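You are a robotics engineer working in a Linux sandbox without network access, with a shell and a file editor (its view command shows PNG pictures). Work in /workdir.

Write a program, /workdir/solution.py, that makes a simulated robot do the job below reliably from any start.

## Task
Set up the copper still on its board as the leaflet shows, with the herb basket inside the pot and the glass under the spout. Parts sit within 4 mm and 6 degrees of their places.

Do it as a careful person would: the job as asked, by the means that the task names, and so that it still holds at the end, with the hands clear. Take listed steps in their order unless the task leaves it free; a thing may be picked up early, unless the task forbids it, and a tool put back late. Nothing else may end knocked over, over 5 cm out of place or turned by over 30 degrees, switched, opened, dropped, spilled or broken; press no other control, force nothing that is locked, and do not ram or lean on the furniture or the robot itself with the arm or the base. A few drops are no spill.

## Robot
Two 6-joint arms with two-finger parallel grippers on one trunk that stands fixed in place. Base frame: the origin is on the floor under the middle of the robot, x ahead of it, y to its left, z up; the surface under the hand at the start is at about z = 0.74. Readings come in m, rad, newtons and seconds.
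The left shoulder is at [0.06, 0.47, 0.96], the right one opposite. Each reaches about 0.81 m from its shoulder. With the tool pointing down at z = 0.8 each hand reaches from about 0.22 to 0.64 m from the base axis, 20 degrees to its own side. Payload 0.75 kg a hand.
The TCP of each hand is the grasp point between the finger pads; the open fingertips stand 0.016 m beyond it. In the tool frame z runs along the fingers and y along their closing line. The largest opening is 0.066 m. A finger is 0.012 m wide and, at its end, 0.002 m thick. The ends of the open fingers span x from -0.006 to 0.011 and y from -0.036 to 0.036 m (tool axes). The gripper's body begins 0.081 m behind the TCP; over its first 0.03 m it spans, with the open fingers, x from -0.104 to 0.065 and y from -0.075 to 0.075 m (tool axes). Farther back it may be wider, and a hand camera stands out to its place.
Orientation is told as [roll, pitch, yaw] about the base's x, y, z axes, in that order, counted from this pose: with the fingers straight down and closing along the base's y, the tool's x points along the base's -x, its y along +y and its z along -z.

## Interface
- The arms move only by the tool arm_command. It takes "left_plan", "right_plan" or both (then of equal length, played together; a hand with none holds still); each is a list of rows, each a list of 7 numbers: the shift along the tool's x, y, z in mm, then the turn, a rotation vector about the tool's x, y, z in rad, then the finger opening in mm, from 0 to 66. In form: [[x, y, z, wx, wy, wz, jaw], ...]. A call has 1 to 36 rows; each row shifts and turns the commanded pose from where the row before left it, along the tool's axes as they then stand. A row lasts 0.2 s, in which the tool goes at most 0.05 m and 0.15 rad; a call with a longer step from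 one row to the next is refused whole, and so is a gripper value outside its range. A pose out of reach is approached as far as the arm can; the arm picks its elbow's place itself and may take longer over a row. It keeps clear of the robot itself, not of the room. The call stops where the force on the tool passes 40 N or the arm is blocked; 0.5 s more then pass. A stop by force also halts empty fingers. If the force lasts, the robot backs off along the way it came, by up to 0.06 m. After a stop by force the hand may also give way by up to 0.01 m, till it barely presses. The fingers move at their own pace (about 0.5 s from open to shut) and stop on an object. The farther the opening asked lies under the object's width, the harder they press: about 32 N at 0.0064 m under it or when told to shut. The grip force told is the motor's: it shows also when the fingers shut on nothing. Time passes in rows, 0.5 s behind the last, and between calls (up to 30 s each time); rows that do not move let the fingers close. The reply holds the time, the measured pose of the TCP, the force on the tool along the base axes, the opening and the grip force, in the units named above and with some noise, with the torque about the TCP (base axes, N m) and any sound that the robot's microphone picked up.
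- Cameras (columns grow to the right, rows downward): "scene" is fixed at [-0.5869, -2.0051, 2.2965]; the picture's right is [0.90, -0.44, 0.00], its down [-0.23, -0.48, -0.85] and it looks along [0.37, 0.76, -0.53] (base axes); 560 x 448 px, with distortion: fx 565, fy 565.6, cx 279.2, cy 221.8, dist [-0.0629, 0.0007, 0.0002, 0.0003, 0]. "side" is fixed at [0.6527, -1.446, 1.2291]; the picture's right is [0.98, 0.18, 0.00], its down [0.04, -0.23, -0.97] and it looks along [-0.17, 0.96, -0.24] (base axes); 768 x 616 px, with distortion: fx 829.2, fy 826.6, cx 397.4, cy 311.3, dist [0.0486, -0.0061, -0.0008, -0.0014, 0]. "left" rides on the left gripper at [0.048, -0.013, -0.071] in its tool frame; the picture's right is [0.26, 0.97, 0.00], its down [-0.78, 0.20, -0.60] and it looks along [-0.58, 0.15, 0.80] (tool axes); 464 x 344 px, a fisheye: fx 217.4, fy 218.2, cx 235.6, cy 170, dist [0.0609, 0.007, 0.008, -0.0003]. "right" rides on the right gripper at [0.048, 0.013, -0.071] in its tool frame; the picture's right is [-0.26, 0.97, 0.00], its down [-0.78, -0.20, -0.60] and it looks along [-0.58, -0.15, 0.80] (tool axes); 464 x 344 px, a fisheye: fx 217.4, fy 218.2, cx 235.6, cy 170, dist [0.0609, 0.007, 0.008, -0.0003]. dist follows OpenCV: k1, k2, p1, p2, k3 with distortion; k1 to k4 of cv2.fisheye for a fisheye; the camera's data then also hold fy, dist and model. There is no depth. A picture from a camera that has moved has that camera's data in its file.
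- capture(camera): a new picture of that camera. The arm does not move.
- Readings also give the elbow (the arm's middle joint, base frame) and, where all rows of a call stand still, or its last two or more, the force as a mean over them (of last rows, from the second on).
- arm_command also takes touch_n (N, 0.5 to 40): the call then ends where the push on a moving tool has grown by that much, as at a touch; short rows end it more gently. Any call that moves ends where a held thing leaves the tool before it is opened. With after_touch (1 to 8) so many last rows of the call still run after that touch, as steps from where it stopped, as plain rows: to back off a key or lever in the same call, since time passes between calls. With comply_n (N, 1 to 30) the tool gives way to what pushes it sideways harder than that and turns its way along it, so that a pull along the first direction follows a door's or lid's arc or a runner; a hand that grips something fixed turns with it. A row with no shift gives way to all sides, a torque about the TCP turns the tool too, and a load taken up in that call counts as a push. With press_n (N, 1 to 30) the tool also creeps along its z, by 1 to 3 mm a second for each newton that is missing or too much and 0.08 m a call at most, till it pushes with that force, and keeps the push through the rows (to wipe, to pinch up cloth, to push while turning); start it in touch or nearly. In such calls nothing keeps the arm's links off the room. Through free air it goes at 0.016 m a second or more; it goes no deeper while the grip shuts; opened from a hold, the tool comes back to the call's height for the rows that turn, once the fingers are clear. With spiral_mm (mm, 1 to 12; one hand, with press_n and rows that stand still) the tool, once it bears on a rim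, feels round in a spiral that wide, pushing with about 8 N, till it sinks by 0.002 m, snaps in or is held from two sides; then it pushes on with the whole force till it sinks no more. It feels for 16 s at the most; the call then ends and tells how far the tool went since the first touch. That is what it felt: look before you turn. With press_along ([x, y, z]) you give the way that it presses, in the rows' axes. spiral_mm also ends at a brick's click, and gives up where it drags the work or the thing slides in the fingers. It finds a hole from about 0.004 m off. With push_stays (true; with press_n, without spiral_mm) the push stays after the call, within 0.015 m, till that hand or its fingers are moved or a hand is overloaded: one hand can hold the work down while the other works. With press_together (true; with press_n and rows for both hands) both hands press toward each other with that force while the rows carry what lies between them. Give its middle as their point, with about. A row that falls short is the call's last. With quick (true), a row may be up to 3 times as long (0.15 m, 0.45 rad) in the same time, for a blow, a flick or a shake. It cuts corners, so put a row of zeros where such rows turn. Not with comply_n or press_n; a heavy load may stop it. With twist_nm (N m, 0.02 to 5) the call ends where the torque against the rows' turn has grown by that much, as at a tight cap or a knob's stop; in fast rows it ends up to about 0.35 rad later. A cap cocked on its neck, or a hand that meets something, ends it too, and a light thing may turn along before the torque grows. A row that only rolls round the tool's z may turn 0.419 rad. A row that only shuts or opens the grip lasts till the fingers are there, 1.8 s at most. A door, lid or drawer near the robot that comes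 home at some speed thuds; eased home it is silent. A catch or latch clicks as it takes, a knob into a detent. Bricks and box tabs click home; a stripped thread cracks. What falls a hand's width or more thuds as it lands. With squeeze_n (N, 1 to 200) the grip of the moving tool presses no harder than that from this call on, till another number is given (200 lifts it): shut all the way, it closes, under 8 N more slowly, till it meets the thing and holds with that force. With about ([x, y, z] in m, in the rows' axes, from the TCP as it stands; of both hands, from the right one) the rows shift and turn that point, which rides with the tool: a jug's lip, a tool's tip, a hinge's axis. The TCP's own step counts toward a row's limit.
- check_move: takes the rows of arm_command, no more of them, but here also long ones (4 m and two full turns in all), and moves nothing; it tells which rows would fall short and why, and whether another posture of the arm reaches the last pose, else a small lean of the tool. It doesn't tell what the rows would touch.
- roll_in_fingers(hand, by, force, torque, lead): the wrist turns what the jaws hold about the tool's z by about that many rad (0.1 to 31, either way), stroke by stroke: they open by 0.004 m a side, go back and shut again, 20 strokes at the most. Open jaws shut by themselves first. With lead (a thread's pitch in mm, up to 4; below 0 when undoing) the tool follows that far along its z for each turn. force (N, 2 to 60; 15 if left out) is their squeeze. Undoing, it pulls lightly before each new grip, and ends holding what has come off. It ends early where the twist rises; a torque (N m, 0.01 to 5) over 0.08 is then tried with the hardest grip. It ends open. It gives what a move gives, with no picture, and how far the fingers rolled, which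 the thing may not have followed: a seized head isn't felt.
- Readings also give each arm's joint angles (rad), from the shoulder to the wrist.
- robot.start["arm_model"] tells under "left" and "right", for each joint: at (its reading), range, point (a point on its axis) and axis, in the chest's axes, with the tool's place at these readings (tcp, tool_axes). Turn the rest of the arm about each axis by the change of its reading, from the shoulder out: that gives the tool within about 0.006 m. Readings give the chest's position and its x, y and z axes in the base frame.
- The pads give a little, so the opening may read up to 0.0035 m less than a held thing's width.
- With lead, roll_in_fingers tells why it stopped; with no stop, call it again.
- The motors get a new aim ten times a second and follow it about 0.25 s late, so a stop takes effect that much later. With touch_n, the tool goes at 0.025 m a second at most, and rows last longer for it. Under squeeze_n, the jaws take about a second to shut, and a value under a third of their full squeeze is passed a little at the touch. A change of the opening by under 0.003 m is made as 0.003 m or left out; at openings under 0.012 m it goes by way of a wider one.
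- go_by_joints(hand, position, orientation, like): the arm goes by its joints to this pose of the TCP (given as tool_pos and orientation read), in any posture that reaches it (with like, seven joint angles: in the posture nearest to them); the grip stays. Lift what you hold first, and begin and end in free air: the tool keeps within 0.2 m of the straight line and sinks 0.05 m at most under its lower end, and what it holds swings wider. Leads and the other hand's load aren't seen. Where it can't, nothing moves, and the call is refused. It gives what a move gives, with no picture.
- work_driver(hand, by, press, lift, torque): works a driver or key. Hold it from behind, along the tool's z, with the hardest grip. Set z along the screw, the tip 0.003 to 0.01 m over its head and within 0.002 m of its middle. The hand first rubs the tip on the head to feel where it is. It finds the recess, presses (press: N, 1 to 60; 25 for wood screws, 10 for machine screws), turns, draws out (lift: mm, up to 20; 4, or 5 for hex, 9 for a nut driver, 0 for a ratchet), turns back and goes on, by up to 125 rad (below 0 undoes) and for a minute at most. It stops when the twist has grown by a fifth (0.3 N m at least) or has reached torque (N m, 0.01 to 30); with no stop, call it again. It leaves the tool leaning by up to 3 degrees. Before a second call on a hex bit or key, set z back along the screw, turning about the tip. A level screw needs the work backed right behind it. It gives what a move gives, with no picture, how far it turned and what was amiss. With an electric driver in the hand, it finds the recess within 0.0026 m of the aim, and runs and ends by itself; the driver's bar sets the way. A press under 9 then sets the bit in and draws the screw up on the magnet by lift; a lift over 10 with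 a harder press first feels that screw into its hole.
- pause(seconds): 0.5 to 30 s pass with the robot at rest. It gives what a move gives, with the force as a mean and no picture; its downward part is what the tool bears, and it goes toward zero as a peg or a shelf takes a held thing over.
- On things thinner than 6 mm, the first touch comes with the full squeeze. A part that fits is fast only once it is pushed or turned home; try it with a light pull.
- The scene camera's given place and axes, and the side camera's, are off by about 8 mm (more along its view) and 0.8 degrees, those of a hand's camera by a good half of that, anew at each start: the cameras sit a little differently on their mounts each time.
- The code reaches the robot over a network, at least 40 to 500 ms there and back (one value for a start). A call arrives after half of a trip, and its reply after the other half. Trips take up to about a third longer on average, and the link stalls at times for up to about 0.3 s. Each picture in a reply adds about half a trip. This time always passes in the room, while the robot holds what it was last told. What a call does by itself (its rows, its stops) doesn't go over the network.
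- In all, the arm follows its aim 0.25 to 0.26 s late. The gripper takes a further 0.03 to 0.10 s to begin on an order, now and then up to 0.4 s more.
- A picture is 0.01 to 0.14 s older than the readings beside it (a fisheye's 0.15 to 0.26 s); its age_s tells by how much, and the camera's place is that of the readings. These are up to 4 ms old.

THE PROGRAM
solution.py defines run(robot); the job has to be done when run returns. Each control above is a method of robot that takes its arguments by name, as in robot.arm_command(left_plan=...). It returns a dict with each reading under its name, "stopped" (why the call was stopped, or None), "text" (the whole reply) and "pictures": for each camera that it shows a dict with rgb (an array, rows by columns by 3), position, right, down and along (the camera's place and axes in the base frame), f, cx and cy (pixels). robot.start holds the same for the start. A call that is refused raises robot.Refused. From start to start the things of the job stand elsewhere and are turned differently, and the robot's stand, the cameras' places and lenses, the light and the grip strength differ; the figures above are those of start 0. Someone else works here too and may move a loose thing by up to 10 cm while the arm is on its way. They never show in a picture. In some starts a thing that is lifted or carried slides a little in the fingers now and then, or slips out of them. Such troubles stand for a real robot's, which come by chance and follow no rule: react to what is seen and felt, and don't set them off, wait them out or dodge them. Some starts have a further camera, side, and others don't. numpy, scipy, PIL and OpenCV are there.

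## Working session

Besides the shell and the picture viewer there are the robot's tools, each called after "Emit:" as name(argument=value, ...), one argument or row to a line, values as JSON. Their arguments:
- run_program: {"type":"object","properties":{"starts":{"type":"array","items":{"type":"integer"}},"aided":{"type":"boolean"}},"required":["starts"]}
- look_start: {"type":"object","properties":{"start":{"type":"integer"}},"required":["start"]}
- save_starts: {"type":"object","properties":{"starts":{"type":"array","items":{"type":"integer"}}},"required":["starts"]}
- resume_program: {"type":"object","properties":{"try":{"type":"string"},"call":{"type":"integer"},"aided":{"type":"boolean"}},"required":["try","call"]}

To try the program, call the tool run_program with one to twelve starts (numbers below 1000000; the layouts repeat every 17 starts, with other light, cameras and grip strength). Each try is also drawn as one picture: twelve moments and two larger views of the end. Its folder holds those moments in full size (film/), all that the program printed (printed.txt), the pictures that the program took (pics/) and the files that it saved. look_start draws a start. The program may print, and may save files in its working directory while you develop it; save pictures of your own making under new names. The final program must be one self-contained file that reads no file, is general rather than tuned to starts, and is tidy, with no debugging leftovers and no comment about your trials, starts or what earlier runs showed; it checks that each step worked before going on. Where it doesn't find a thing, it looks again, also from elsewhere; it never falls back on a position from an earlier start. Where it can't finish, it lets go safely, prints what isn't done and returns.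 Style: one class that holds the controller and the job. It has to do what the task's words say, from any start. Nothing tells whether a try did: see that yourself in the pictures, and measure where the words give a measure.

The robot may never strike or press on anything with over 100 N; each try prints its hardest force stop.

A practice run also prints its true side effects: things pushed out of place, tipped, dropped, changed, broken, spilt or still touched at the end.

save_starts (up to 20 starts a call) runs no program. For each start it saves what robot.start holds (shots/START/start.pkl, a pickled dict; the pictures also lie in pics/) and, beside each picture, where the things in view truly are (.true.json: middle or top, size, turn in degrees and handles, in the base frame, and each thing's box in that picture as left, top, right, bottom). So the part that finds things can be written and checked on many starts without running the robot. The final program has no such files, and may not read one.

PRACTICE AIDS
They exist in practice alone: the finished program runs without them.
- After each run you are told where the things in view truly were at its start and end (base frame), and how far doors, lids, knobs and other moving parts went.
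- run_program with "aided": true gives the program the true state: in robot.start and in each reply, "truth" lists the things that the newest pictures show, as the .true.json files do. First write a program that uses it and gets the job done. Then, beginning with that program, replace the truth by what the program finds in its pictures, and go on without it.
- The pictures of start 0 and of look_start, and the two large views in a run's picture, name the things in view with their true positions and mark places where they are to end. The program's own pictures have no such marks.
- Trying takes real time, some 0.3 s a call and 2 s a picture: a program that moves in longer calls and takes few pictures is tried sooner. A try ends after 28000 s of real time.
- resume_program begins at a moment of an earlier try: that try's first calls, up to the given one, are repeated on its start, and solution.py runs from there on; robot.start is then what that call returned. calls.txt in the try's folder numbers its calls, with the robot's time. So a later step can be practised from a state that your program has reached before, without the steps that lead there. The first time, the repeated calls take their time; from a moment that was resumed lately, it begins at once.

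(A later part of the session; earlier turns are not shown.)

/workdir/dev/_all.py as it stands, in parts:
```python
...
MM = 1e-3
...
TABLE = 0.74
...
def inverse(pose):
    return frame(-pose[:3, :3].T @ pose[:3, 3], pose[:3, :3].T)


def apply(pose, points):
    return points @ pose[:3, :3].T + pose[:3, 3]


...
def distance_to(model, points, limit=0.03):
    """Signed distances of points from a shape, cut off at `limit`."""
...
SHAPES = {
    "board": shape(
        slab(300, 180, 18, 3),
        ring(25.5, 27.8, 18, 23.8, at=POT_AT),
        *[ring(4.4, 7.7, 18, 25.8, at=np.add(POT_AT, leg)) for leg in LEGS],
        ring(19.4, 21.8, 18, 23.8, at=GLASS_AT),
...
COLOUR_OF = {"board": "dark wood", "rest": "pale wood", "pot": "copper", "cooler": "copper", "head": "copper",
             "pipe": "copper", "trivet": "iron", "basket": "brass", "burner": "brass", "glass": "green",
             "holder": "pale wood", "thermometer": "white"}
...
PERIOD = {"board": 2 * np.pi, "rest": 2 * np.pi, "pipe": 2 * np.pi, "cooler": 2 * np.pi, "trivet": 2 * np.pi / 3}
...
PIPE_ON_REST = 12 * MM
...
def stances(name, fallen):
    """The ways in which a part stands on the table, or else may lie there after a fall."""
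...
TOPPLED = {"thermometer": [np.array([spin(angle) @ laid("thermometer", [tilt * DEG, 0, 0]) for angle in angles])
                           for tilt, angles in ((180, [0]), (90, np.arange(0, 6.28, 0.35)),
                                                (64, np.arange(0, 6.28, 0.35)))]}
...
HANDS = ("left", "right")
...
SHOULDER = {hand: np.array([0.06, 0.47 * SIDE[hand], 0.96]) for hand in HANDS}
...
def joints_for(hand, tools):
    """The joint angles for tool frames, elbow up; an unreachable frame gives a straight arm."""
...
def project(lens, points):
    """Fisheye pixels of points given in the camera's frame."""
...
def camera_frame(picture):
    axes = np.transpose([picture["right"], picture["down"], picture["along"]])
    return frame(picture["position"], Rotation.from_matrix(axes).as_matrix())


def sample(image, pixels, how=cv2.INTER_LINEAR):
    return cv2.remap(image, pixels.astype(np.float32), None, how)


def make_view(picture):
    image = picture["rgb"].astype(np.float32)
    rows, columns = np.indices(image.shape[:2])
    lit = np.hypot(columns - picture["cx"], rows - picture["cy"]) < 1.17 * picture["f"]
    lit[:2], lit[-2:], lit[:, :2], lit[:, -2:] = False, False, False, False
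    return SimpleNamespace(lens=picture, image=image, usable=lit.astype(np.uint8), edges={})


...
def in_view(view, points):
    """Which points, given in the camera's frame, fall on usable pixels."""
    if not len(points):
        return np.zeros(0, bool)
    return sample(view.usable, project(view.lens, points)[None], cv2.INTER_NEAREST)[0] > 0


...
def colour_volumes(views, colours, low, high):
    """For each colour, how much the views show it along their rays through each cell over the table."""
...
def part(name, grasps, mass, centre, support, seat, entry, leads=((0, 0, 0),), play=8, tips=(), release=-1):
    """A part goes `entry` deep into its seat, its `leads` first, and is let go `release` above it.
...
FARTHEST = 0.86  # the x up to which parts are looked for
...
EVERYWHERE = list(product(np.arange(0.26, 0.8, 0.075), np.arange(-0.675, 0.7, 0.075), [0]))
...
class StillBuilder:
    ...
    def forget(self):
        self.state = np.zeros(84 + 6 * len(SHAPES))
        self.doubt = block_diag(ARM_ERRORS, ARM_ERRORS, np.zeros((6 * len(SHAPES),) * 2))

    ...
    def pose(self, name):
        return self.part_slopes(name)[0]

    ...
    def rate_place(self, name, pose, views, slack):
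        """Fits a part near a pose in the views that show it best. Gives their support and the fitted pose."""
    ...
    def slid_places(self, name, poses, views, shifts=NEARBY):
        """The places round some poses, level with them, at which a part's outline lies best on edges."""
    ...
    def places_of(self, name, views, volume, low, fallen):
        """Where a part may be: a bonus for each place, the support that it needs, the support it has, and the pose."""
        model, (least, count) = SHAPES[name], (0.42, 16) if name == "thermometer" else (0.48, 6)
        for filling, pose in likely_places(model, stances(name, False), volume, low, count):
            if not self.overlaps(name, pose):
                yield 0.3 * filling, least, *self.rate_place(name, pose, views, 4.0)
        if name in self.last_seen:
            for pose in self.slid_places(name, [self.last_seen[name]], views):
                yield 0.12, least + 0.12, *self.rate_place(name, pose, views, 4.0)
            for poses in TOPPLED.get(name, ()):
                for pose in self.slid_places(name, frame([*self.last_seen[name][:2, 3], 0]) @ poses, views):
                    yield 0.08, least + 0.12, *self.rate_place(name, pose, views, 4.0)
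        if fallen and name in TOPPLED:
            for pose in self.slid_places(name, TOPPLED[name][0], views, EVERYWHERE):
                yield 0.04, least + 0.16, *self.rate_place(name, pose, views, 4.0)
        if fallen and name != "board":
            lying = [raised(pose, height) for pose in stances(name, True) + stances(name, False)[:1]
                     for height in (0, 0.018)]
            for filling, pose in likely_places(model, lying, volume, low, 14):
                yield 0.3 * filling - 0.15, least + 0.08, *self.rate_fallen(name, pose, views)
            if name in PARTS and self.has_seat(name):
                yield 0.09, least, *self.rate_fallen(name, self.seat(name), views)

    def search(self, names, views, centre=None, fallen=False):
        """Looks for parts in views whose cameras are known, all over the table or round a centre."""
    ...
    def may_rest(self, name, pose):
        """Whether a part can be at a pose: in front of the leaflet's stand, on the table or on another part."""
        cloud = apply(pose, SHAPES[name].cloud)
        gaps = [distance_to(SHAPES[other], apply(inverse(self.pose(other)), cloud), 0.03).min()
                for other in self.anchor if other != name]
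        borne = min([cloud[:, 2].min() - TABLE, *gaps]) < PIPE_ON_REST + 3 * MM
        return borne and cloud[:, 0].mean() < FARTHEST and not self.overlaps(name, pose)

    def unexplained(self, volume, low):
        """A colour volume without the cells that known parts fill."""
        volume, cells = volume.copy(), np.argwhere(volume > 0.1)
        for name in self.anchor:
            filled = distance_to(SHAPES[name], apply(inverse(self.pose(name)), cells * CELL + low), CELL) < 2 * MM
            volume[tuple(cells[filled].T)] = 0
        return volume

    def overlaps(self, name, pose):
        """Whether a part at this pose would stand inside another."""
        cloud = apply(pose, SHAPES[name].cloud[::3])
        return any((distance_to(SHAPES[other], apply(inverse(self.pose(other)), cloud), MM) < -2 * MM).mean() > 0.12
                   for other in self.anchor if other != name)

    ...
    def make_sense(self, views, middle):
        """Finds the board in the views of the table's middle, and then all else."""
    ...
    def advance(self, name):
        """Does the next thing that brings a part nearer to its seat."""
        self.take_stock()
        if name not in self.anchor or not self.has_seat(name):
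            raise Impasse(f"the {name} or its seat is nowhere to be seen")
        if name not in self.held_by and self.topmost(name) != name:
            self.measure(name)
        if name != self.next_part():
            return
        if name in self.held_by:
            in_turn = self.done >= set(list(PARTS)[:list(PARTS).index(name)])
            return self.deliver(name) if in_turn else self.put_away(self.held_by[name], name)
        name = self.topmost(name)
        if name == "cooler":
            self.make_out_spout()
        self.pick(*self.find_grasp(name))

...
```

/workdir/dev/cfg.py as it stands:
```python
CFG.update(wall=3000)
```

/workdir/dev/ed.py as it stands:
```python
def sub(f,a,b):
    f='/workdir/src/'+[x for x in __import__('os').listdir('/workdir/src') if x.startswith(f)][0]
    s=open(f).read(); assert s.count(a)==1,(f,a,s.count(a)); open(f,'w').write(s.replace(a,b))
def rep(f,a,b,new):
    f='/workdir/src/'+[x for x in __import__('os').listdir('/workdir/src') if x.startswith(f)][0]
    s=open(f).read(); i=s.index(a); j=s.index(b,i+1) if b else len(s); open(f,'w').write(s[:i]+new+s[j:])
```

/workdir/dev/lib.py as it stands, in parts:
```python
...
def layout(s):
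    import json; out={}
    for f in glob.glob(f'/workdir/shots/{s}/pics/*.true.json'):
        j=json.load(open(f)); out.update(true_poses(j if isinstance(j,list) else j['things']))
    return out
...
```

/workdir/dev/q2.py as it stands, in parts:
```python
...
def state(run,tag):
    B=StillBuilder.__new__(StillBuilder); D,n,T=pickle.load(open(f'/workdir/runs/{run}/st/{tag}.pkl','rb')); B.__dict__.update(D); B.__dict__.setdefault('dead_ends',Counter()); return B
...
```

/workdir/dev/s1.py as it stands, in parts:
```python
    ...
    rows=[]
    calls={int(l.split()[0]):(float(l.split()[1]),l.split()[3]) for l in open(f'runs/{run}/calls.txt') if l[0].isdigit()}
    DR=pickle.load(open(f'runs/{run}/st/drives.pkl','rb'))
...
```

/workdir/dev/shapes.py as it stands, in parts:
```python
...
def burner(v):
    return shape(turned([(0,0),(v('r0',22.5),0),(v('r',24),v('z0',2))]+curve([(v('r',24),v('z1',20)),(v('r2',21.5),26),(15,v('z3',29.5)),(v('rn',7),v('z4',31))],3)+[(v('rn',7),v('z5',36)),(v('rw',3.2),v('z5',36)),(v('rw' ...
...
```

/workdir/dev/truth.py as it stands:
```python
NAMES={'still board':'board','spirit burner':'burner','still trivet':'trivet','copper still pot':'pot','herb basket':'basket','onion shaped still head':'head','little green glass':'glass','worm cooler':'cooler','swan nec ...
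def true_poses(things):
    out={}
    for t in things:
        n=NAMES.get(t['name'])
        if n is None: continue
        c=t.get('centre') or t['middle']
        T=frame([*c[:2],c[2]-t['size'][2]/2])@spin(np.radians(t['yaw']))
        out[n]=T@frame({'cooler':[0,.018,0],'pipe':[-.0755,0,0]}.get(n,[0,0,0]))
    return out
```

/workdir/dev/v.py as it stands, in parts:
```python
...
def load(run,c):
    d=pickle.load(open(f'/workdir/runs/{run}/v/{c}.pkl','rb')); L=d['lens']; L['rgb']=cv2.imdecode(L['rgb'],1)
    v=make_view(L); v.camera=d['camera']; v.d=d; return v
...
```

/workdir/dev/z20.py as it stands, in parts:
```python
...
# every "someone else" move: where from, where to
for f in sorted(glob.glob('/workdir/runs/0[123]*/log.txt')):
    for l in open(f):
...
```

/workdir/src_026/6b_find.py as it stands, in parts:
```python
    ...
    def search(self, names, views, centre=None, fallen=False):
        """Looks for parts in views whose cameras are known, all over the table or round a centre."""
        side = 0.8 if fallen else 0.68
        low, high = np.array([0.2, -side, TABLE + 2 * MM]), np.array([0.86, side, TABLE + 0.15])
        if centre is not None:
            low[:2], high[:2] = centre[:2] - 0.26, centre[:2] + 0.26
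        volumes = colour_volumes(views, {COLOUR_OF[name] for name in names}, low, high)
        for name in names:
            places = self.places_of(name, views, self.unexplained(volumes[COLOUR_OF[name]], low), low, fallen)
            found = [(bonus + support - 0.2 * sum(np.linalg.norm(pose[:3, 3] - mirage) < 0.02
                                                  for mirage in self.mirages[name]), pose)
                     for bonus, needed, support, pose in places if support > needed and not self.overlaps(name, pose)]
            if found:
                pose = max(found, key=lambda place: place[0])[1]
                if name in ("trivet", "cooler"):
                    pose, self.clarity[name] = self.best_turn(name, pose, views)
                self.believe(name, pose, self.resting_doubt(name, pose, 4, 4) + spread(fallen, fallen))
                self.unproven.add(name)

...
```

```bash
cd /workdir/dev; python - <<'E'
import cv2,numpy as np
ims=[cv2.putText(cv2.rotate(cv2.imread(f'/workdir/runs/032_start139/pics/0{i}_right.png'),cv2.ROTATE_180),str(i),(5,20),0,.6,(0,255,255),2) for i in (35,37,40,42,45,47,50,52,55,57)]
ims+= [ims[0]*0]*2
cv2.imwrite('a.png',np.concatenate([np.concatenate(ims[i:i+3],1) for i in range(0,12,3)]))
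E
cat tail_log.py | head -60; ls
```

```text
import pickle,time,os,traceback,resource,faulthandler
from sys import exit
np.set_printoptions(precision=1,suppress=True,linewidth=200)
exec(open('/workdir/dev/truth.py').read())
CFG=dict(resume=None,until=None)
exec(open('/workdir/dev/cfg.py').read())
LOG=open('log.txt','w',buffering=1); T0=time.time(); os.makedirs('v',exist_ok=True); os.makedirs('st',exist_ok=True)
faulthandler.enable(LOG)
class Tap:
    def __init__(s,r): s.r=r; s.start=r.start; s.n=0; s.Refused=r.Refused; s.truth={}; s.fresh={}; s.t=0; s.take(r.start)
    def take(s,r):
        s.t=r.get('t',s.t)
        if r.get('pictures') and 'truth' in r:
            P=true_poses(r['truth']); s.fresh={NAMES[t['name']]:(t,P[NAMES[t['name']]]) for t in r['truth'] if t['name'] in NAMES}; s.moved(); s.truth.update(s.fresh)
    def moved(s):
        B=getattr(StillBuilder,'me',None)
        for n,(t,P) in s.fresh.items():
            if n in s.truth and B and (n!=getattr(B,'active',None) or not getattr(B,'touched',0)):
                t0,P0=s.truth[n]; d=np.array(t['centre'])-t0['centre']
                if np.linalg.norm(d)>.0015 or abs(t['tilt']-t0['tilt'])>2: say('   MOVED',n,V(d),'yaw',t['yaw']-t0['yaw'],'tilt',t['tilt'])
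    def __getattr__(s,k):
        def f(**a):
            r=getattr(s.r,k)(**a); s.n+=1; s.take(r)
            extra=[l for l in r['text'].split('\n') if not l.startswith(('left_','right_','t:','chest','head pan','taken','stops so far')) and 'joints allow' not in l and l.strip()]
            if r.get('stopped') or extra: say('   !!',r.get('stopped'),extra)
            return r
        return f
def say(*a): print(f'{TAP.n} t{TAP.t:.0f}',*a,file=LOG)
def V(x,k=1e3): return '('+' '.join(f'{v*k:.1f}' for v in np.ravel(x))+')'
def wrap(name,before=None,after=None):
    f=getattr(StillBuilder,name)
    def g(B,*a,**k):
        if before: before(B,*a,**k)
        try: r=f(B,*a,**k)
        except Failure as e: say('  FAIL in',name,repr(e)); raise
        if after: after(B,r,*a,**k)
        return r
    setattr(StillBuilder,name,g)
def tilt_of(T): return np.degrees(np.arccos(-T[2,2]))
def after_look(B,v,hand,names=None):
    n=getattr(B,'active',None); s=f' look {hand[0]} '+' '.join(f"{m[:4]}{'' if f.good else '?'}{f.support*100:.0f}"+(f'/{f.surprise:.0f}' if f.surprise>4.5 else '') for m,f in v.fits.items())
    if n in B.anchor:
        P=B.pose(n)
        if n in B.held_by: s+=f' | grip {V(apply(inverse(B.own_pose(n)),PAD))} w{B.width[B.held_by[n]]*1e3:.1f}'
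        if all(m in B.anchor for m in [PARTS[n].support]+['cooler']*(n=='pipe')):
            S=B.seat(n)
            if np.linalg.norm((P-S)[:3,3])<.07: s+=f' | seat {V((P-S)[:3,3])}'+(f' yaw {np.degrees(wrapped(heading(P)-heading(S),PERIOD[n])):.1f}' if n in PERIOD else '')
        s+=f' lean {np.degrees(lean(P)):.1f}'
        if n in TAP.fresh: t,Q=TAP.fresh[n]; s+=f" | true z{Q[2,3]*1e3:.0f} tilt {t['tilt']} d{V((P-Q)[:3,3])}"
    say(s)
    L=dict(v.lens); L['rgb']=cv2.imencode('.png',L['rgb'])[1]
    pickle.dump(dict(lens=L,hand=hand,camera=v.camera,mount=B.mount(hand),poses={m:B.pose(m) for m in B.anchor},tools={h:B.tool(h) for h in HANDS},width=dict(B.width),joints=v.joints,truth=TAP.fresh,fits={m:(f.support,f.count,f.good,f.pose) for m,f in v.fits.items()},active=n),open(f'v/{TAP.n}.pkl','wb'))
def save(B,tag): pickle.dump(({k:v for k,v in B.__dict__.items() if k not in('robot',)},TAP.n,TAP.truth),open(f'st/{tag}.pkl','wb'))
def before_advance(B,name='review'):
    if getattr(B,'active',None)!=name: B.active=name if name in PARTS else None; B.touched=0; save(B,name); say('=====',name,f'wall {time.time()-T0:.0f}')
    save(B,f'c{TAP.n}')
    if time.time()-T0>CFG.get('wall',2400) or CFG['until']==name: raise SystemExit
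def after_drive(B,r,hand,stages,*a,**k):
    e=gap(stages[-1][-1],B.tool(hand)); F=B.reading[hand+'_force']
    if np.linalg.norm(e[:3])>.005 or np.linalg.norm(F)>25 or CFG.get('moves'): say(f'   drive {hand[0]} {len(stages)} err {V(B.tool(hand)[:3,:3]@e[:3])} {np.degrees(np.linalg.norm(e[3:])):.1f}deg F{V(F,1)}')
_all.py
a.png
b.png
ba.pkl
ba.py
ba2.pkl
ba2.py
build.py
c.png
c1.py
cfg.py
coarse.pkl
crop.py
d1.py
d2.py
e1.py
e2.py
e27.py
e28.py
e29.py
e3.py
e30.py
e31.py
e32.py
e4.py
e5.py
e6.py
e7.py
ed.py
f1.py
f2.py
f3.py
f4.py
fb.py
fm.py
fr.py
fr2.py
geom.py
h1.py
k1.py
k2.py
k3.py
k4.py
lg.sh
lib.py
low1.py
low2.py
m0.png
m1.png
m1.py
m2.png
m2.py
m_basket.png
m_board.png
m_burner.png
m_cooler.png
m_glass.png
m_head.png
m_pipe.png
m_pot.png
m_rest.png
m_thermometer.png
m_trivet.png
mem.txt
off.py
p1.py
p2.py
p2a.txt
p2b.txt
p3.py
p4.py
p5.py
p6.py
p7.py
par.json
q1.py
q2.py
q3.py
r1.py
r2.py
r3.py
recs.pkl
s1.py
s2.py
shapes.py
sheet.py
solution_023.py
sum.py
t1.py
t2.py
t3.py
t4.py
t5.py
t6.py
t7.py
t8.py
tail_log.py
tail_palm.py
tail_probe.py
tail_survey.py
tail_x.py
th1.py
th2.py
tour_005_start12.pkl
tour_005_start3.pkl
truth.py
us_005_start12_left.png
us_005_start12_right.png
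us_005_start3_left.png
us_005_start3_right.png
v.py
x1.py
x2.py
x3.py
xbase.py
y1.py
y2.py
z1.py
z10.py
z11.py
z12.py
z13.py
z14.py
z15.py
z16.py
z17.py
z18.py
z19.py
z2.py
z20.py
z3.py
z4.py
z5.py
z6.py
z7.py
z8.py
z9.py
zo.py
zoom.py
```

View /workdir/dev/a.png

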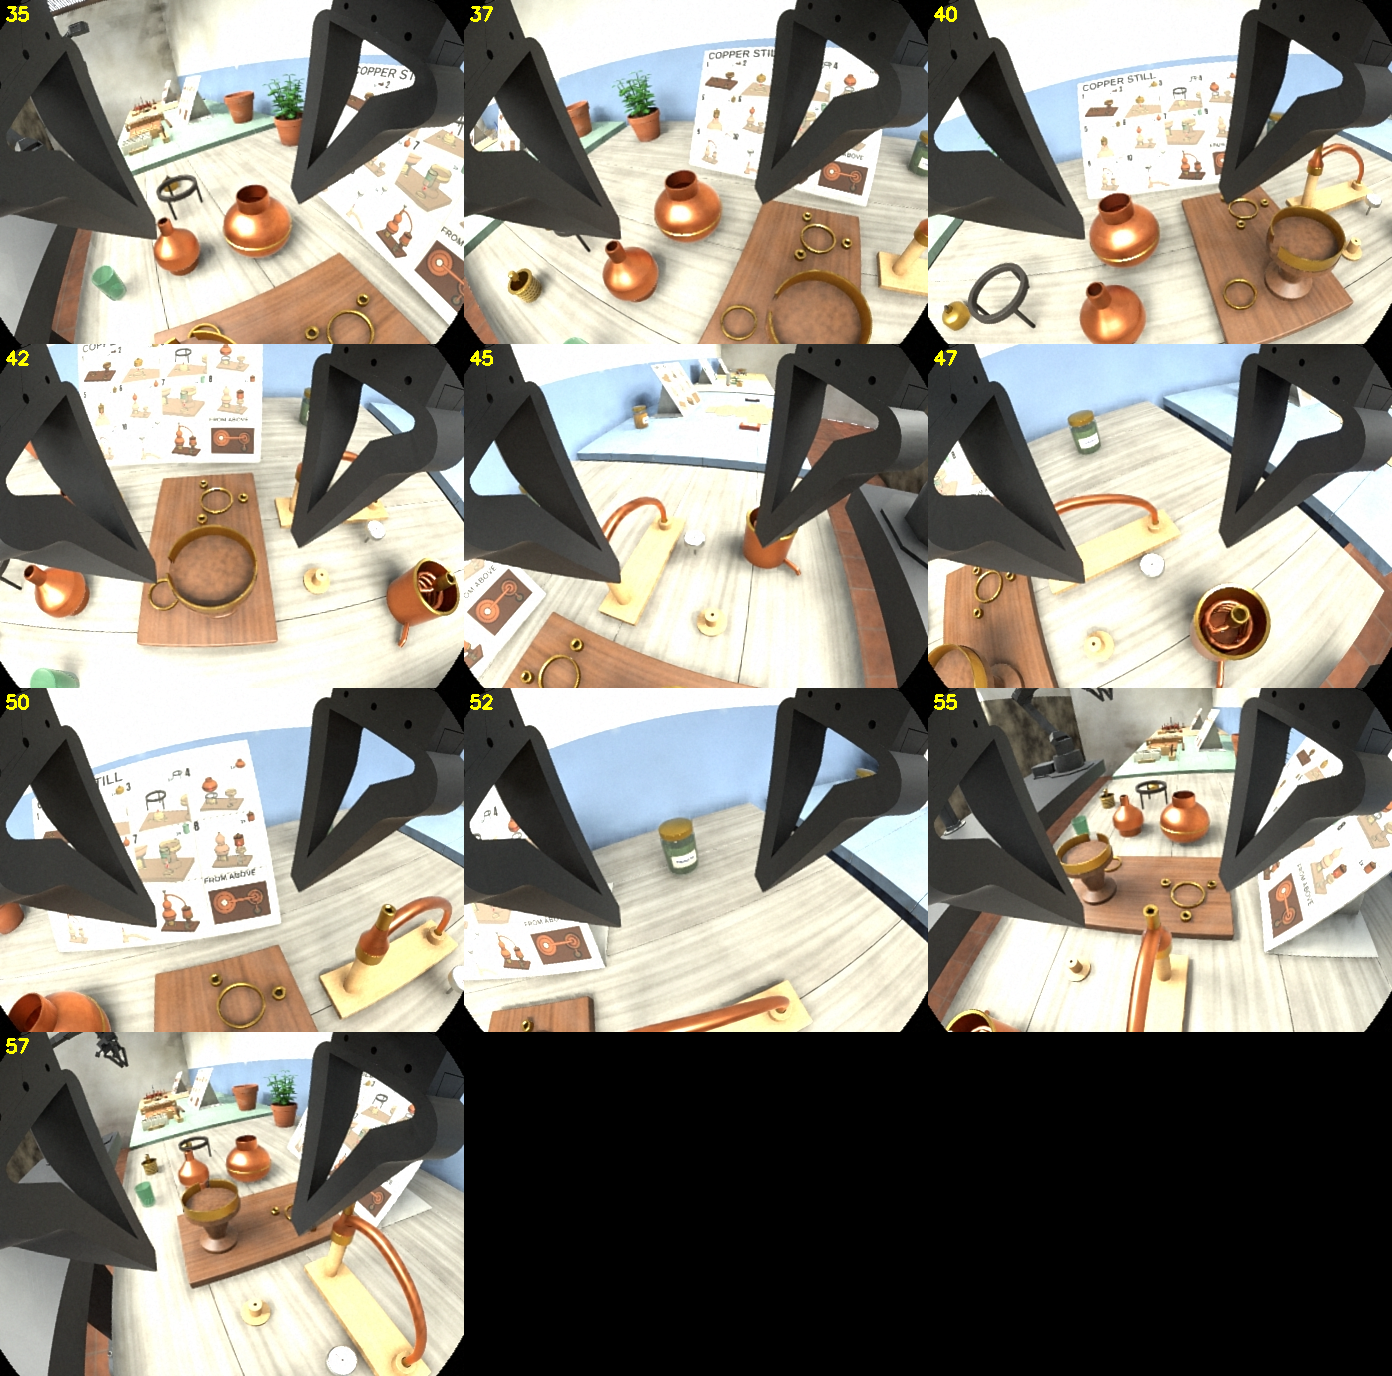

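```bash
cd /workdir/dev; cat s2.py; cat truth.py; sed -n 60,120p tail_log.py; cat ../runs/032_start139/pics/040_right.json | head -c 900; ls ../runs | wc -l; du -sh ../runs; df -h /workdir | tail -1
```

```text
from v import *
import os
rng=np.random.default_rng(0); R={}
for run in sys.argv[1:]:
    cs=sorted(int(os.path.basename(f)[:-4]) for f in glob.glob(f'/workdir/runs/{run}/v/*.pkl'))
    for c in [c for c in cs if c<384][::2]:
        v=load(run,c); d=v.d; mask_fingers(v,d['mount'],d['width'][d['hand']]); back=inverse(v.camera); o=OTHER[d['hand']]
        for n in d['fits']:
            if n=='board' or (n!=d['active'] and rng.random()<.7): continue
            others=[(SHAPES[m],back@Q,.0003) for m,Q in d['poses'].items() if m!=n]+[(m,back@p,.002) for m,p in hand_pieces(d['tools'][o],d['width'][o])]
            P=d['poses'][n]; a=rng.uniform(0,6.28); out=[]
            for dist,prior in ((0,spread(.7,.4)),(rng.uniform(.012,.08),spread(.7,.4)),(rng.uniform(.02,.08),spread([4,4,.7],[.4,.4,4]))):
                f=fit_shape(v,SHAPES[n],back@frame([dist*np.cos(a),dist*np.sin(a),0])@P,prior,others)
                out.append(f.support if f and f.count>=20 and f.surprise<9 else np.nan)
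            R.setdefault(n,[]).append(out)
for n,r in R.items():
    r=np.array(r); print(n,len(r),'true',np.nanpercentile(r[:,0],[0,3,10,50]),'moved',np.nanpercentile(r[:,1],[50,90,97,100]),'moved loose',np.nanpercentile(r[:,2],[50,90,97,100]))
NAMES={'still board':'board','spirit burner':'burner','still trivet':'trivet','copper still pot':'pot','herb basket':'basket','onion shaped still head':'head','little green glass':'glass','worm cooler':'cooler','swan neck pipe':'pipe','dial thermometer':'thermometer','thermometer holder':'holder','pipe rest':'rest'}
def true_poses(things):
    out={}
    for t in things:
        n=NAMES.get(t['name'])
        if n is None: continue
        c=t.get('centre') or t['middle']
        T=frame([*c[:2],c[2]-t['size'][2]/2])@spin(np.radians(t['yaw']))
        out[n]=T@frame({'cooler':[0,.018,0],'pipe':[-.0755,0,0]}.get(n,[0,0,0]))
    return out
    if np.linalg.norm(e[:3])>.005 or np.linalg.norm(F)>25 or CFG.get('moves'): say(f'   drive {hand[0]} {len(stages)} err {V(B.tool(hand)[:3,:3]@e[:3])} {np.degrees(np.linalg.norm(e[3:])):.1f}deg F{V(F,1)}')
DR=[]
def before_drive(B,hand,stages,pace=1,learn=True): DR.append(dict(n=TAP.n,hand=hand,q0=B.joints[hand].copy(),want=B.reading_for(hand,stages[-1][-1]),lag=B.lag[hand].copy(),load=B.load_of(hand),own=B.load_of(hand) and B.own_pose(B.load_of(hand)),pace=pace,learn=learn))
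def after_drive2(B,r,hand,*a,**k): DR[-1].update(q1=B.joints[hand].copy(),cmd=B.command[hand],F=B.reading[hand+'_force'])
wrap('drive',before_drive,after_drive2)
wrap('look',after=after_look); wrap('advance',before_advance); wrap('review',before_advance); wrap('drive',after=after_drive)
wrap('pick',lambda B,h,n,i:say('PICK',h,n,f'tilt {tilt_of(B.pose(n)@PARTS[n].frames[i]):.0f} at',V(apply(PARTS[n].frames[i],PAD)),'from',V(B.pose(n)[:3,3],100),'q',V(B.postures(h,B.pose(n)@PARTS[n].frames[i]),1)))
wrap('set_jaw',lambda B,*a,**k:setattr(B,'touched',1),after=lambda B,r,h,o,**k:say(f'  jaw {h[0]} {o*1e3:.0f} -> {B.width[h]*1e3:.1f} F',B.reading[h+'_grip_force']))
wrap('watch',after=lambda B,v,h,t,*a,**k:say(f'  watch az {np.degrees(np.arctan2(v.way[1],v.way[0])):.0f} dip {np.degrees(np.arcsin(-v.way[2])):.0f} d {np.linalg.norm(v.camera[:3,3]-t):.2f}'))
for m in ('insert','lower','set_down','find_again','let_go','survey','recover','inspect','lose','tour','put_away','measure'): wrap(m,lambda B,*a,m=m,**k:say(m.upper(),*[x for x in a if isinstance(x,str)]))
DROPS={}
_send=StillBuilder.send
def send_and_drop(B,hand,aims,**o):
    n=B.load_of(hand)
    if n in DROPS and len(aims)>4:
        if DROPS[n]<=len(aims)-3:
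            k=max(DROPS.pop(n),3); why=_send(B,hand,aims[:k])
            if why: return why
            say('   !! None [ TESTDROP z%.0f'%((B.pose(n)[2,3]-TABLE)*1e3),n); B.jaw[hand]=OPEN; _send(B,hand,aims[k:k+3]); B.jaw[hand]=0; _send(B,hand,[B.command[hand]]*4); B.take_control()
            return 'test drop'
        DROPS[n]-=len(aims)-3
    return _send(B,hand,aims,**o)
StillBuilder.send=send_and_drop
def run(robot):
    global TAP
    if CFG.get('drops'):
        R=np.random.default_rng(int(abs(robot.start['left_tool_pos'][0]*1e4+robot.start['right_tool_pos'][1]*1e8)))
        DROPS.update({str(n):int(R.integers(5,18)) for n in R.choice(CFG.get('among',list(PARTS)),CFG['drops'],replace=False)}); print(DROPS)
    TAP=Tap(robot); B=StillBuilder.me=StillBuilder.__new__(StillBuilder)
    if CFG['resume']:
        D,TAP.n,TAP.truth=pickle.load(open(CFG['resume'],'rb')); B.__dict__.update(dict(suspicion=dict.fromkeys(SHAPES,0.),searches=dict.fromkeys(SHAPES,0),unsafe=np.zeros((0,3)),done=set(),shunned={h:[] for h in HANDS},unproven=set(),mirages={n:[] for n in SHAPES},easy_torque=dict.fromkeys(HANDS,EASY_TORQUE),dead_ends=Counter())); B.__dict__.update(D); B.robot=TAP; B.active=None
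        StillBuilder.take_control=lambda *a:None; first=StillBuilder.survey
        def skip(B): StillBuilder.survey=first
        StillBuilder.survey=skip
    else: B.__init__(TAP)
    try: B.build()
    except SystemExit: pass
    except BaseException: traceback.print_exc(file=LOG); print(traceback.format_exc()[-300:])
    save(B,'end'); pickle.dump(DR,open('st/drives.pkl','wb')); say("END",f"wall {time.time()-T0:.0f} mem {resource.getrusage(0).ru_maxrss//1024}"); print('home:',sum(B.is_home(n) for n in PARTS),f'wall {time.time()-T0:.0f}')
_assemble=StillBuilder.assemble
def assemble_more(B):
    _assemble(B); say('ALLDONE'); keep=PARTS['thermometer'].release
    for k in range(CFG.get('extra',0)):
        PARTS['thermometer'].release=CFG['heights'][k%len(CFG['heights'])]*MM; B.active='thermometer'; B.touched=1
        try:
            B.pick(*B.best_grasp('thermometer')); B.deliver('thermometer'); say('EXTRA',PARTS['thermometer'].release*1e3,'tilt',TAP.truth['thermometer'][0]['tilt'])
        except Failure as f: B.recover(f); _assemble(B)
    PARTS['thermometer'].release=keep
    if CFG.get('extra'): _assemble(B)
StillBuilder.assemble=assemble_more
{"position": [0.2822, -0.0203, 1.0306], "right": [0.0547, 0.9913, 0.1196], "down": [0.438, -0.1315, 0.8893], "along": [0.8973, 0.0038, -0.4414], "f": 217.4, "cx": 235.6, "cy": 170.0, "fy": 218.2, "dist": [0.0609, 0.007, 0.008, -0.0003], "model": "fisheye", "age_s": 0.233}132
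13G	../runs
/dev/vda        252G   14G   68G  18% /
```

```bash
cd /workdir/dev; export OMP_NUM_THREADS=1 OPENBLAS_NUM_THREADS=1; ls ../shots | tr '\n' ' '; cat > sv.py <<'E'
# offline replay of the first survey of a run
from q2 import *
import json,os,re
def survey_views(run):
    d=f'/workdir/runs/{run}'; end=int(re.search(r'^(\d+) t\d+ =====',open(d+'/log.txt').read(),re.M)[1])
    n=sum('capture' in l for l in open(d+'/calls.txt').readlines()[:end]); out=[]
    for f in sorted(glob.glob(d+'/pics/*_left.png')+glob.glob(d+'/pics/*_right.png'),key=lambda f:int(os.path.basename(f).split('_')[0]))[2:2+n]:
        L=json.load(open(f[:-3]+'json')); L['rgb']=cv2.imread(f)[...,::-1].copy(); out.append((os.path.basename(f)[:-4].split('_')[1],L))
    return out
def fresh(run,change=None):
    B=state(run,'burner'); B.anchor={}; B.held_by={}; B.clarity={}; B.last_seen={}; B.unproven=set(); B.mirages={n:[] for n in SHAPES}; B.forget(); parked=dict(B.joints); views=[]
    for hand,L in survey_views(run):
        if change: L['rgb']=change(hand,L['rgb'])
        v=make_view(L); v.hand=hand; v.joints={**parked,hand:joints_for(hand,camera_frame(L)@inverse(B.rated_mount[hand]))}; views.append(v)
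    return B,views
def sense(run,change=None):
    B,views=fresh(run,change); B.make_sense(views,[v for h in HANDS for v in [v for v in views if v.hand==h][:3]]); return B,views
def errors(B,run):
    T=layout(int(run.split('start')[1])%17); b=B.pose('board')@inverse(T['board']); out={}
    for n in COLOUR_OF:
        if n in T: out[n]=np.linalg.norm((B.pose(n)-T[n])[:2,3])*1e3 if n in B.anchor else np.inf
    return out
RUNS=[os.path.basename(os.path.dirname(f)) for f in sorted(glob.glob('/workdir/runs/0*/log.txt')) if os.path.exists(os.path.dirname(f)+'/st/burner.pkl') and os.path.basename(os.path.dirname(f))>='016']
E
cat > z21.py <<'E'
from sv import *
for run in RUNS:
    try: V=survey_views(run)
    except Exception as e: print(run,e); continue
    s=''
    for h in HANDS:
        cs=[]
        for hand,L in V:
            if hand!=h: continue
            v=make_view(L); t=apply(inverse(camera_frame(L)),np.mgrid[0.28:0.72:0.01,-0.6:0.6:0.01,TABLE:1:1].reshape(3,-1).T); t=t[in_view(v,t)]
            c=sample(v.image,project(L,t)[None])[0]; c=c[c.sum(1)>200]; cs.append(np.median(c,0))
        s+=f' {np.median(cs,0).astype(int)}' if cs else ' -'
    print(run[:3],run[9:],len(V),s,end=' | ')
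E
python z21.py
```

```text
0 1 10 11 12 13 14 15 16 2 3 4 5 6 7 8 9 016 17 20  [174 167 153] [175 166 148] | 016 19 20  [178 163 137] [144 133 118] | 016 21 20  [182 173 151] [205 198 172] | 016 24 20  [164 150 127] [158 142 116] | 016 25 20  [208 195 169] [168 160 134] | 016 27 20  [169 155 138] [181 167 150] | 016 31 20  [159 154 139] [172 161 141] | 017 26 20  [173 173 159] [159 159 146] | 018 18 20  [147 133 110] [176 159 132] | 018 21 20  [182 173 152] [204 198 171] | 018 23 20  [167 157 139] [150 138 115] | 018 31 20  [160 153 139] [173 162 142] | 022 20 20  [178 156 134] [158 140 118] | 022 22 20  [180 164 144] [182 166 142] | 022 26 20  [173 172 159] [159 159 146] | 022 28 20  [166 154 144] [143 135 118] | 022 30 20  [187 168 148] [183 165 143] | 022 32 20  [192 178 159] [167 162 147] | 022 33 20  [154 142 125] [172 164 147] | 022 38 20  [172 162 143] [173 158 139] | 024 48 20  [176 165 144] [165 146 118] | 024 49 20  [180 177 160] [159 151 137] | 024 50 20  [140 131 115] [158 139 119] | 024 51 20  [154 152 144] [169 167 156] | 024 52 20  [189 183 171] [170 155 139] | 024 53 20  [157 143 128] [187 176 156] | 024 54 20  [152 146 136] [166 151 133] | 024 58 20  [184 172 161] [212 195 181] | 025 55 20  [176 166 151] [187 181 166] | 025 56 20  [167 158 136] [120 121 105] | 025 57 20  [167 153 133] [157 145 124] | 025 59 20  [192 177 158] [198 181 159] | 025 60 20  [181 176 153] [162 149 128] | 025 61 20  [117 122 112] [160 149 129] | 025 62 20  [176 168 155] [176 162 143] | 025 75 20  [196 177 153] [176 174 158] | 026 107 20  [163 148 130] [165 161 147] | 026 56 20  [167 158 136] [124 124 107] | 026 68 20  [177 155 126] [179 163 138] | 026 72 20  [215 203 179] [169 158 142] | 026 73 20  [196 185 161] [179 159 131] | 026 77 20  [147 136 113] [149 140 119] | 026 78 20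  [161 159 147] [157 146 130] | 026 90 20  [185 186 167] [185 176 152] | 027 102 20  [169 156 138] [171 169 159] | 027 104 20  [171 158 138] [180 170 153] | 027 105 20  [183 173 163] [155 149 139] | 027 108 20  [203 177 152] [166 162 148] | 027 110 20  [178 163 139] [188 168 140] | 027 111 20  [205 173 141] [164 154 130] | 027 112 20  [188 172 153] [162 153 137] | 027 113 20  [164 159 142] [197 174 148] | 027 124 20  [157 149 138] [164 158 142] | 030 103 20  [188 170 145] [143 133 114] | 030 106 20  [201 189 175] [189 182 168] | 030 109 20  [193 186 174] [197 193 178] | 030 114 20  [161 147 122] [164 149 121] | 030 115 20  [176 165 147] [175 164 144] | 030 116 20  [182 170 152] [188 180 163] | 030 117 20  [182 172 157] [159 154 141] | 030 124 20  [156 149 138] [164 158 142] | 031 119 20  [171 162 148] [174 154 132] | 031 121 20  [189 167 138] [155 140 116] | 031 122 20  [197 176 151] [175 165 143] | 031 126 20  [203 192 175] [180 164 141] | 031 130 20  [193 178 156] [172 158 143] | 031 131 20  [180 164 137] [176 171 152] | 031 132 20  [209 186 166] [206 187 167] | 031 135 20  [155 152 142] [162 154 140] | 032 136 20  [166 159 148] [167 163 156] | 032 137 20  [179 167 147] [174 161 138] | 032 139 20  [186 176 156] [233 229 202] | 032 142 20  [154 151 143] [145 146 136] | 032 143 20  [159 149 130] [161 156 140] | 032 144 20  [168 156 139] [162 154 142] | 032 146 20  [213 192 169] [191 171 150] | 032 151 20  [165 159 143] [157 149 131] | 
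```

```bash
cd /workdir/dev; export OMP_NUM_THREADS=1 OPENBLAS_NUM_THREADS=1; cat > z22.py <<'E'
from sv import *
np.set_printoptions(precision=3)
run=sys.argv[1]; t=time.time(); B,views=sense(run); print(time.time()-t,{n:round(e) if e<1e5 else e for n,e in errors(B,run).items()})
name='thermometer'; B.anchor.pop(name,None)
low,high=np.array([0.2,-.68,TABLE+2*MM]),np.array([FARTHEST,.68,TABLE+.15]); vol=B.unexplained(colour_volumes(views,{'white'},low,high)['white'],low)
t=time.time()
for x in B.places_of(name,views,vol,low,False): print(np.round(x[:3],2),x[3][:3,3].round(3))
print(time.time()-t); t=time.time()
for p in B.slid_places(name,stances(name,False),views,EVERYWHERE):
    s,q=B.rate_place(name,p,views,4.); print(round(s,2),q[:3,3],B.may_rest(name,q))
print(time.time()-t)
E
python z22.py 032_start139
```

```text
23.42781662940979 {'board': 10, 'rest': 10, 'pot': 10, 'cooler': 9, 'head': 9, 'pipe': 10, 'trivet': 11, 'basket': 9, 'burner': 11, 'glass': 8, 'holder': 9, 'thermometer': 370}
[0.07 0.42 0.33] [0.735 0.118 0.74 ]
[0.06 0.42 0.09] [0.762 0.108 0.74 ]
[0.05 0.42 0.31] [0.849 0.095 0.74 ]
[0.05 0.42 0.33] [0.728 0.082 0.74 ]
[0.05 0.42 0.24] [0.722 0.041 0.74 ]
[0.05 0.42 0.2 ] [0.711 0.015 0.74 ]
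[0.04 0.42 0.14] [ 0.836 -0.2    0.74 ]
[0.04 0.42 0.25] [0.787 0.081 0.74 ]
[0.04 0.42 0.21] [0.847 0.044 0.74 ]
[0.04 0.42 0.27] [ 0.699 -0.069  0.74 ]
[0.04 0.42 0.25] [0.759 0.039 0.74 ]
[0.04 0.42 0.3 ] [ 0.846 -0.473  0.74 ]
[0.04 0.42 0.24] [ 0.743 -0.054  0.74 ]
[0.04 0.42 0.33] [ 0.696 -0.106  0.74 ]
[0.04 0.42 0.19] [ 0.84  -0.188  0.74 ]
[0.04 0.42 0.23] [0.824 0.103 0.74 ]
0.4427492618560791
0.77 [ 0.474 -0.441  0.74 ] True
0.75 [ 0.413 -0.112  0.74 ] True
0.29 [ 0.569 -0.192  0.74 ] True
0.51 [0.789 0.054 0.74 ] True
0.43 [ 0.737 -0.142  0.74 ] True
0.37 [ 0.738 -0.212  0.74 ] True
0.37 [0.441 0.35  0.74 ] True
0.45 [ 0.568 -0.186  0.74 ] True
0.53 [ 0.745 -0.214  0.74 ] True
0.36 [0.441 0.35  0.74 ] False
0.43 [ 0.74  -0.266  0.74 ] True
1.8959133625030518
```

```bash
cd /workdir; cp -r src src_032; cd dev; export OMP_NUM_THREADS=1 OPENBLAS_NUM_THREADS=1; cat ed.py; grep -n "FARTHEST" ../src/*.py; sed -n 40,292p ../src/1_geometry.py | grep -n -A22 "^def shape\|^def distance_to\|^def distance_table"
```

```text
def sub(f,a,b):
    f='/workdir/src/'+[x for x in __import__('os').listdir('/workdir/src') if x.startswith(f)][0]
    s=open(f).read(); assert s.count(a)==1,(f,a,s.count(a)); open(f,'w').write(s.replace(a,b))
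def rep(f,a,b,new):
    f='/workdir/src/'+[x for x in __import__('os').listdir('/workdir/src') if x.startswith(f)][0]
    s=open(f).read(); i=s.index(a); j=s.index(b,i+1) if b else len(s); open(f,'w').write(s[:i]+new+s[j:])
../src/6a_belief.py:27:FARTHEST = 0.86  # the x up to which parts are looked for
../src/6b_find.py:130:        low, high = np.array([0.2, -side, TABLE + 2 * MM]), np.array([FARTHEST, side, TABLE + 0.15])
../src/6b_find.py:152:        return borne and cloud[:, 0].mean() < FARTHEST and not self.overlaps(name, pose)
190:def shape(*solids):
191-    """Joins solids. `cloud` samples the surface for collision tests."""
192-    points, normals, links, count = [np.zeros((0, 3))], [np.zeros((0, 3))], [np.zeros((0, 2), int)], 0
193-    for skin, skin_normals in (skin for s in solids for skin in s.skins):
194-        index = np.arange(skin[..., 0].size).reshape(skin.shape[:2]) + count
195-        links += [np.c_[index[:-1].ravel(), index[1:].ravel()], np.c_[index[:, :-1].ravel(), index[:, 1:].ravel()]]
196-        points.append(skin.reshape(-1, 3))
197-        normals.append(skin_normals.reshape(-1, 3))
198-        count += index.size
199-    crease, outward, along = (np.concatenate([points[0], *(c[k] for s in solids for c in s.creases)]) for k in range(3))
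200-    cloud = np.concatenate([crease, *points, *(face for s in solids for face in s.faces)])
201-    cloud = cloud[np.unique(np.floor(cloud / (5 * MM)), axis=0, return_index=True)[1]]
202-    return SimpleNamespace(solids=solids, points=np.concatenate(points), normals=np.concatenate(normals),
203-                           links=np.concatenate(links), crease=crease, outward=outward, along=along, cloud=cloud,
204-                           low=np.min([s.low for s in solids], 0), high=np.max([s.high for s in solids], 0))
205-
206-
207:def distance_to(model, points, limit=0.03):
208-    """Signed distances of points from a shape, cut off at `limit`."""
209-    result = np.full(len(points), limit)
210-    for s in model.solids:
211-        near = np.flatnonzero(((points > s.low - limit) & (points < s.high + limit)).all(1))
212-        if len(near):
213-            result[near] = np.minimum(result[near], s.distance(points[near]))
214-    return result
215-
216-
217:def distance_table(model, cell, limit=0.03):
218-    """A faster form of distance_to for a shape that is asked often."""
219-    low = model.low - limit
220-    size = np.ceil((model.high + limit - low) / cell).astype(int) + 1
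221-    table = distance_to(model, np.indices(size).reshape(3, -1).T * cell + low, limit).reshape(size)
222-    return lambda points: table[tuple(np.clip(((points - low) / cell + 0.5).astype(int), 0, size - 1).T)]
223-
224-
225-def contour(model, eye):
226-    """Points on the outlines and creases seen from `eye`, their normals across the view, and the way out."""
227-    facing = ((model.points - eye) * model.normals).sum(1)
228-    i, j = model.links[facing[model.links[:, 0]] * facing[model.links[:, 1]] < 0].T
229-    t = (facing[i] / (facing[i] - facing[j]))[:, None]
230-    points = model.points[i] + t * (model.points[j] - model.points[i])
231-    normals = unit(model.normals[i] + t * (model.normals[j] - model.normals[i]))
232-    across = unit(np.cross(model.crease - eye, model.along))
233-    across *= np.where((across * model.outward).sum(1) < 0, -1, 1)[:, None]
234-    return np.r_[points, model.crease], np.r_[normals, across], np.r_[normals, model.outward]
235-
236-
237-def blocked(model, eye, points, margin=0.0):
238-    """Which of the points the shape hides from `eye`."""
239-    length = np.linalg.norm(eye - points, axis=1)
```

```bash
cd /workdir/dev; export OMP_NUM_THREADS=1 OPENBLAS_NUM_THREADS=1; python - <<'E'
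from ed import *
sub('6a','FARTHEST = 0.86  # the x up to which parts are looked for\n','REACH = 0.75  # how far along the table the fingertips get from their shoulder\n')
sub('6b','np.array([FARTHEST, side, TABLE + 0.15])','np.array([0.86, side, TABLE + 0.15])')
rep('6b','''        """Whether a part can be at a pose: in front''','''    def unexplained''','''        """Whether a part can be at a pose that is of use: within reach, on the table or on another part."""
        cloud = apply(pose, SHAPES[name].cloud)
        gaps = [distance_to(SHAPES[other], apply(inverse(self.pose(other)), cloud), 0.03).min()
                for other in self.anchor if other != name]
        borne = min([cloud[:, 2].min() - TABLE, *gaps]) < PIPE_ON_REST + 3 * MM
        nearest = min(np.linalg.norm((cloud - SHOULDER[hand])[:, :2], axis=1).min() for hand in HANDS)
        return borne and nearest < REACH and min(gaps, default=0) > -7 * MM and not self.overlaps(name, pose)

''')
sub('6b','''        if fallen and name in TOPPLED:
            for pose in self.slid_places(name, TOPPLED[name][0], views, EVERYWHERE):
                yield 0.04, least + 0.16, *self.rate_place(name, pose, views, 4.0)
''','''        if name not in PERIOD:  # by the outline alone, as a glaring picture may not show the colour
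            for poses in [stances(name, False)] + TOPPLED.get(name, [])[:fallen]:
                for pose in self.slid_places(name, poses, views, EVERYWHERE):
                    yield 0.04, least + 0.16, *self.rate_place(name, pose, views, 4.0)
''')
sub('6e','or its seat is nowhere to be seen','or its seat is not to be seen within reach')
E
cat > z23.py <<'E'
from sv import *
mode=sys.argv[1]; k,m=int(sys.argv[2]),int(sys.argv[3]); step=int(sys.argv[4]) if len(sys.argv)>4 else 1
def level(run):
    out={}
    for h in HANDS:
        cs=[]
        for hand,L in survey_views(run):
            if hand!=h: continue
            v=make_view(L); t=apply(inverse(camera_frame(L)),np.mgrid[0.28:0.72:0.01,-0.6:0.6:0.01,TABLE:1:1].reshape(3,-1).T); t=t[in_view(v,t)]
            c=sample(v.image,project(L,t)[None])[0]; cs.append(np.median(c[c.sum(1)>200],0))
        out[h]=np.median(cs,0)
    return out
for run in RUNS[::step][k::m]:
    ch=None
    if mode!='plain':
        lv=level(run); R=np.random.default_rng(1); want=float(mode); cast={h:np.exp(R.normal(size=3)*.03) for h in HANDS}
        ch=lambda h,im:np.clip(im*want/lv[h].max()*cast[h]+R.normal(size=im.shape)*2,0,255).astype(np.uint8)
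    t=time.time()
    try: B,views=sense(run,ch)
    except Failure as e: print(run,e,flush=True); continue
    E=errors(B,run); print(run,f'{time.time()-t:.0f}s',round(E['board']),{n:round(e) if e<1e5 else e for n,e in E.items() if e>22},flush=True)
E
(python z23.py plain 0 2 > s_a.txt 2>&1 &) ; timeout 570 python z23.py plain 1 2 > s_b.txt 2>&1; cat s_a.txt s_b.txt
```

```text
016_start17 41s 8 {}
016_start21 42s 4 {}
016_start25 43s 3 {}
016_start31 42s 7 {}
018_start18 39s 23 {'board': 23, 'rest': 27, 'cooler': 28, 'pipe': 26, 'glass': 26, 'holder': 26, 'thermometer': 28}
018_start23 40s 9 {}
022_start20 40s 7 {}
022_start26 42s 3 {}
022_start30 41s 3 {}
022_start33 42s 10 {}
024_start48 43s 5 {}
024_start50 43s 8 {}
024_start52 43s 22 {'board': 22, 'rest': 26, 'cooler': 27, 'pipe': 25, 'glass': 25, 'holder': 25, 'thermometer': 27}
016_start19 43s 4 {}
016_start24 41s 8 {}
016_start27 40s 4 {}
017_start26 41s 5 {}
018_start21 42s 4 {}
018_start31 42s 3 {}
022_start22 41s 2 {}
022_start28 41s 0 {}
022_start32 42s 4 {}
022_start38 43s 3 {}
024_start49 43s 4 {}
024_start51 43s 6 {}
024_start53 45s 4 {}
```

```bash
cd /workdir/dev; export OMP_NUM_THREADS=1 OPENBLAS_NUM_THREADS=1; grep -n "\.image" ../src/*.py *.py | grep -v "^_all" | cut -c1-140 | head -20; cat s_a.txt | tail -n +14
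```

```text
../src/4_vision.py:67:        smooth = cv2.GaussianBlur(view.image, None, 0.7)
../src/4_vision.py:108:    colours = sum(sample(view.image, p, cv2.INTER_CUBIC) for p in pixels) / 3
../src/4_vision.py:210:    smooth = np.log(cv2.GaussianBlur(view.image, None, 0.8) + 8)
lib.py:10:    im=((view.image[...,::-1]/255)**gamma*255).astype(np.uint8)
solution_023.py:606:        smooth = cv2.GaussianBlur(view.image, None, 0.7)
solution_023.py:647:    colours = sum(sample(view.image, p, cv2.INTER_CUBIC) for p in pixels) / 3
solution_023.py:749:    smooth = np.log(cv2.GaussianBlur(view.image, None, 0.8) + 8)
z21.py:11:            c=sample(v.image,project(L,t)[None])[0]; c=c[c.sum(1)>200]; cs.append(np.median(c,0))
z23.py:10:            c=sample(v.image,project(L,t)[None])[0]; cs.append(np.median(c[c.sum(1)>200],0))
024_start54 42s 11 {}
025_start55 43s 4 {}
```

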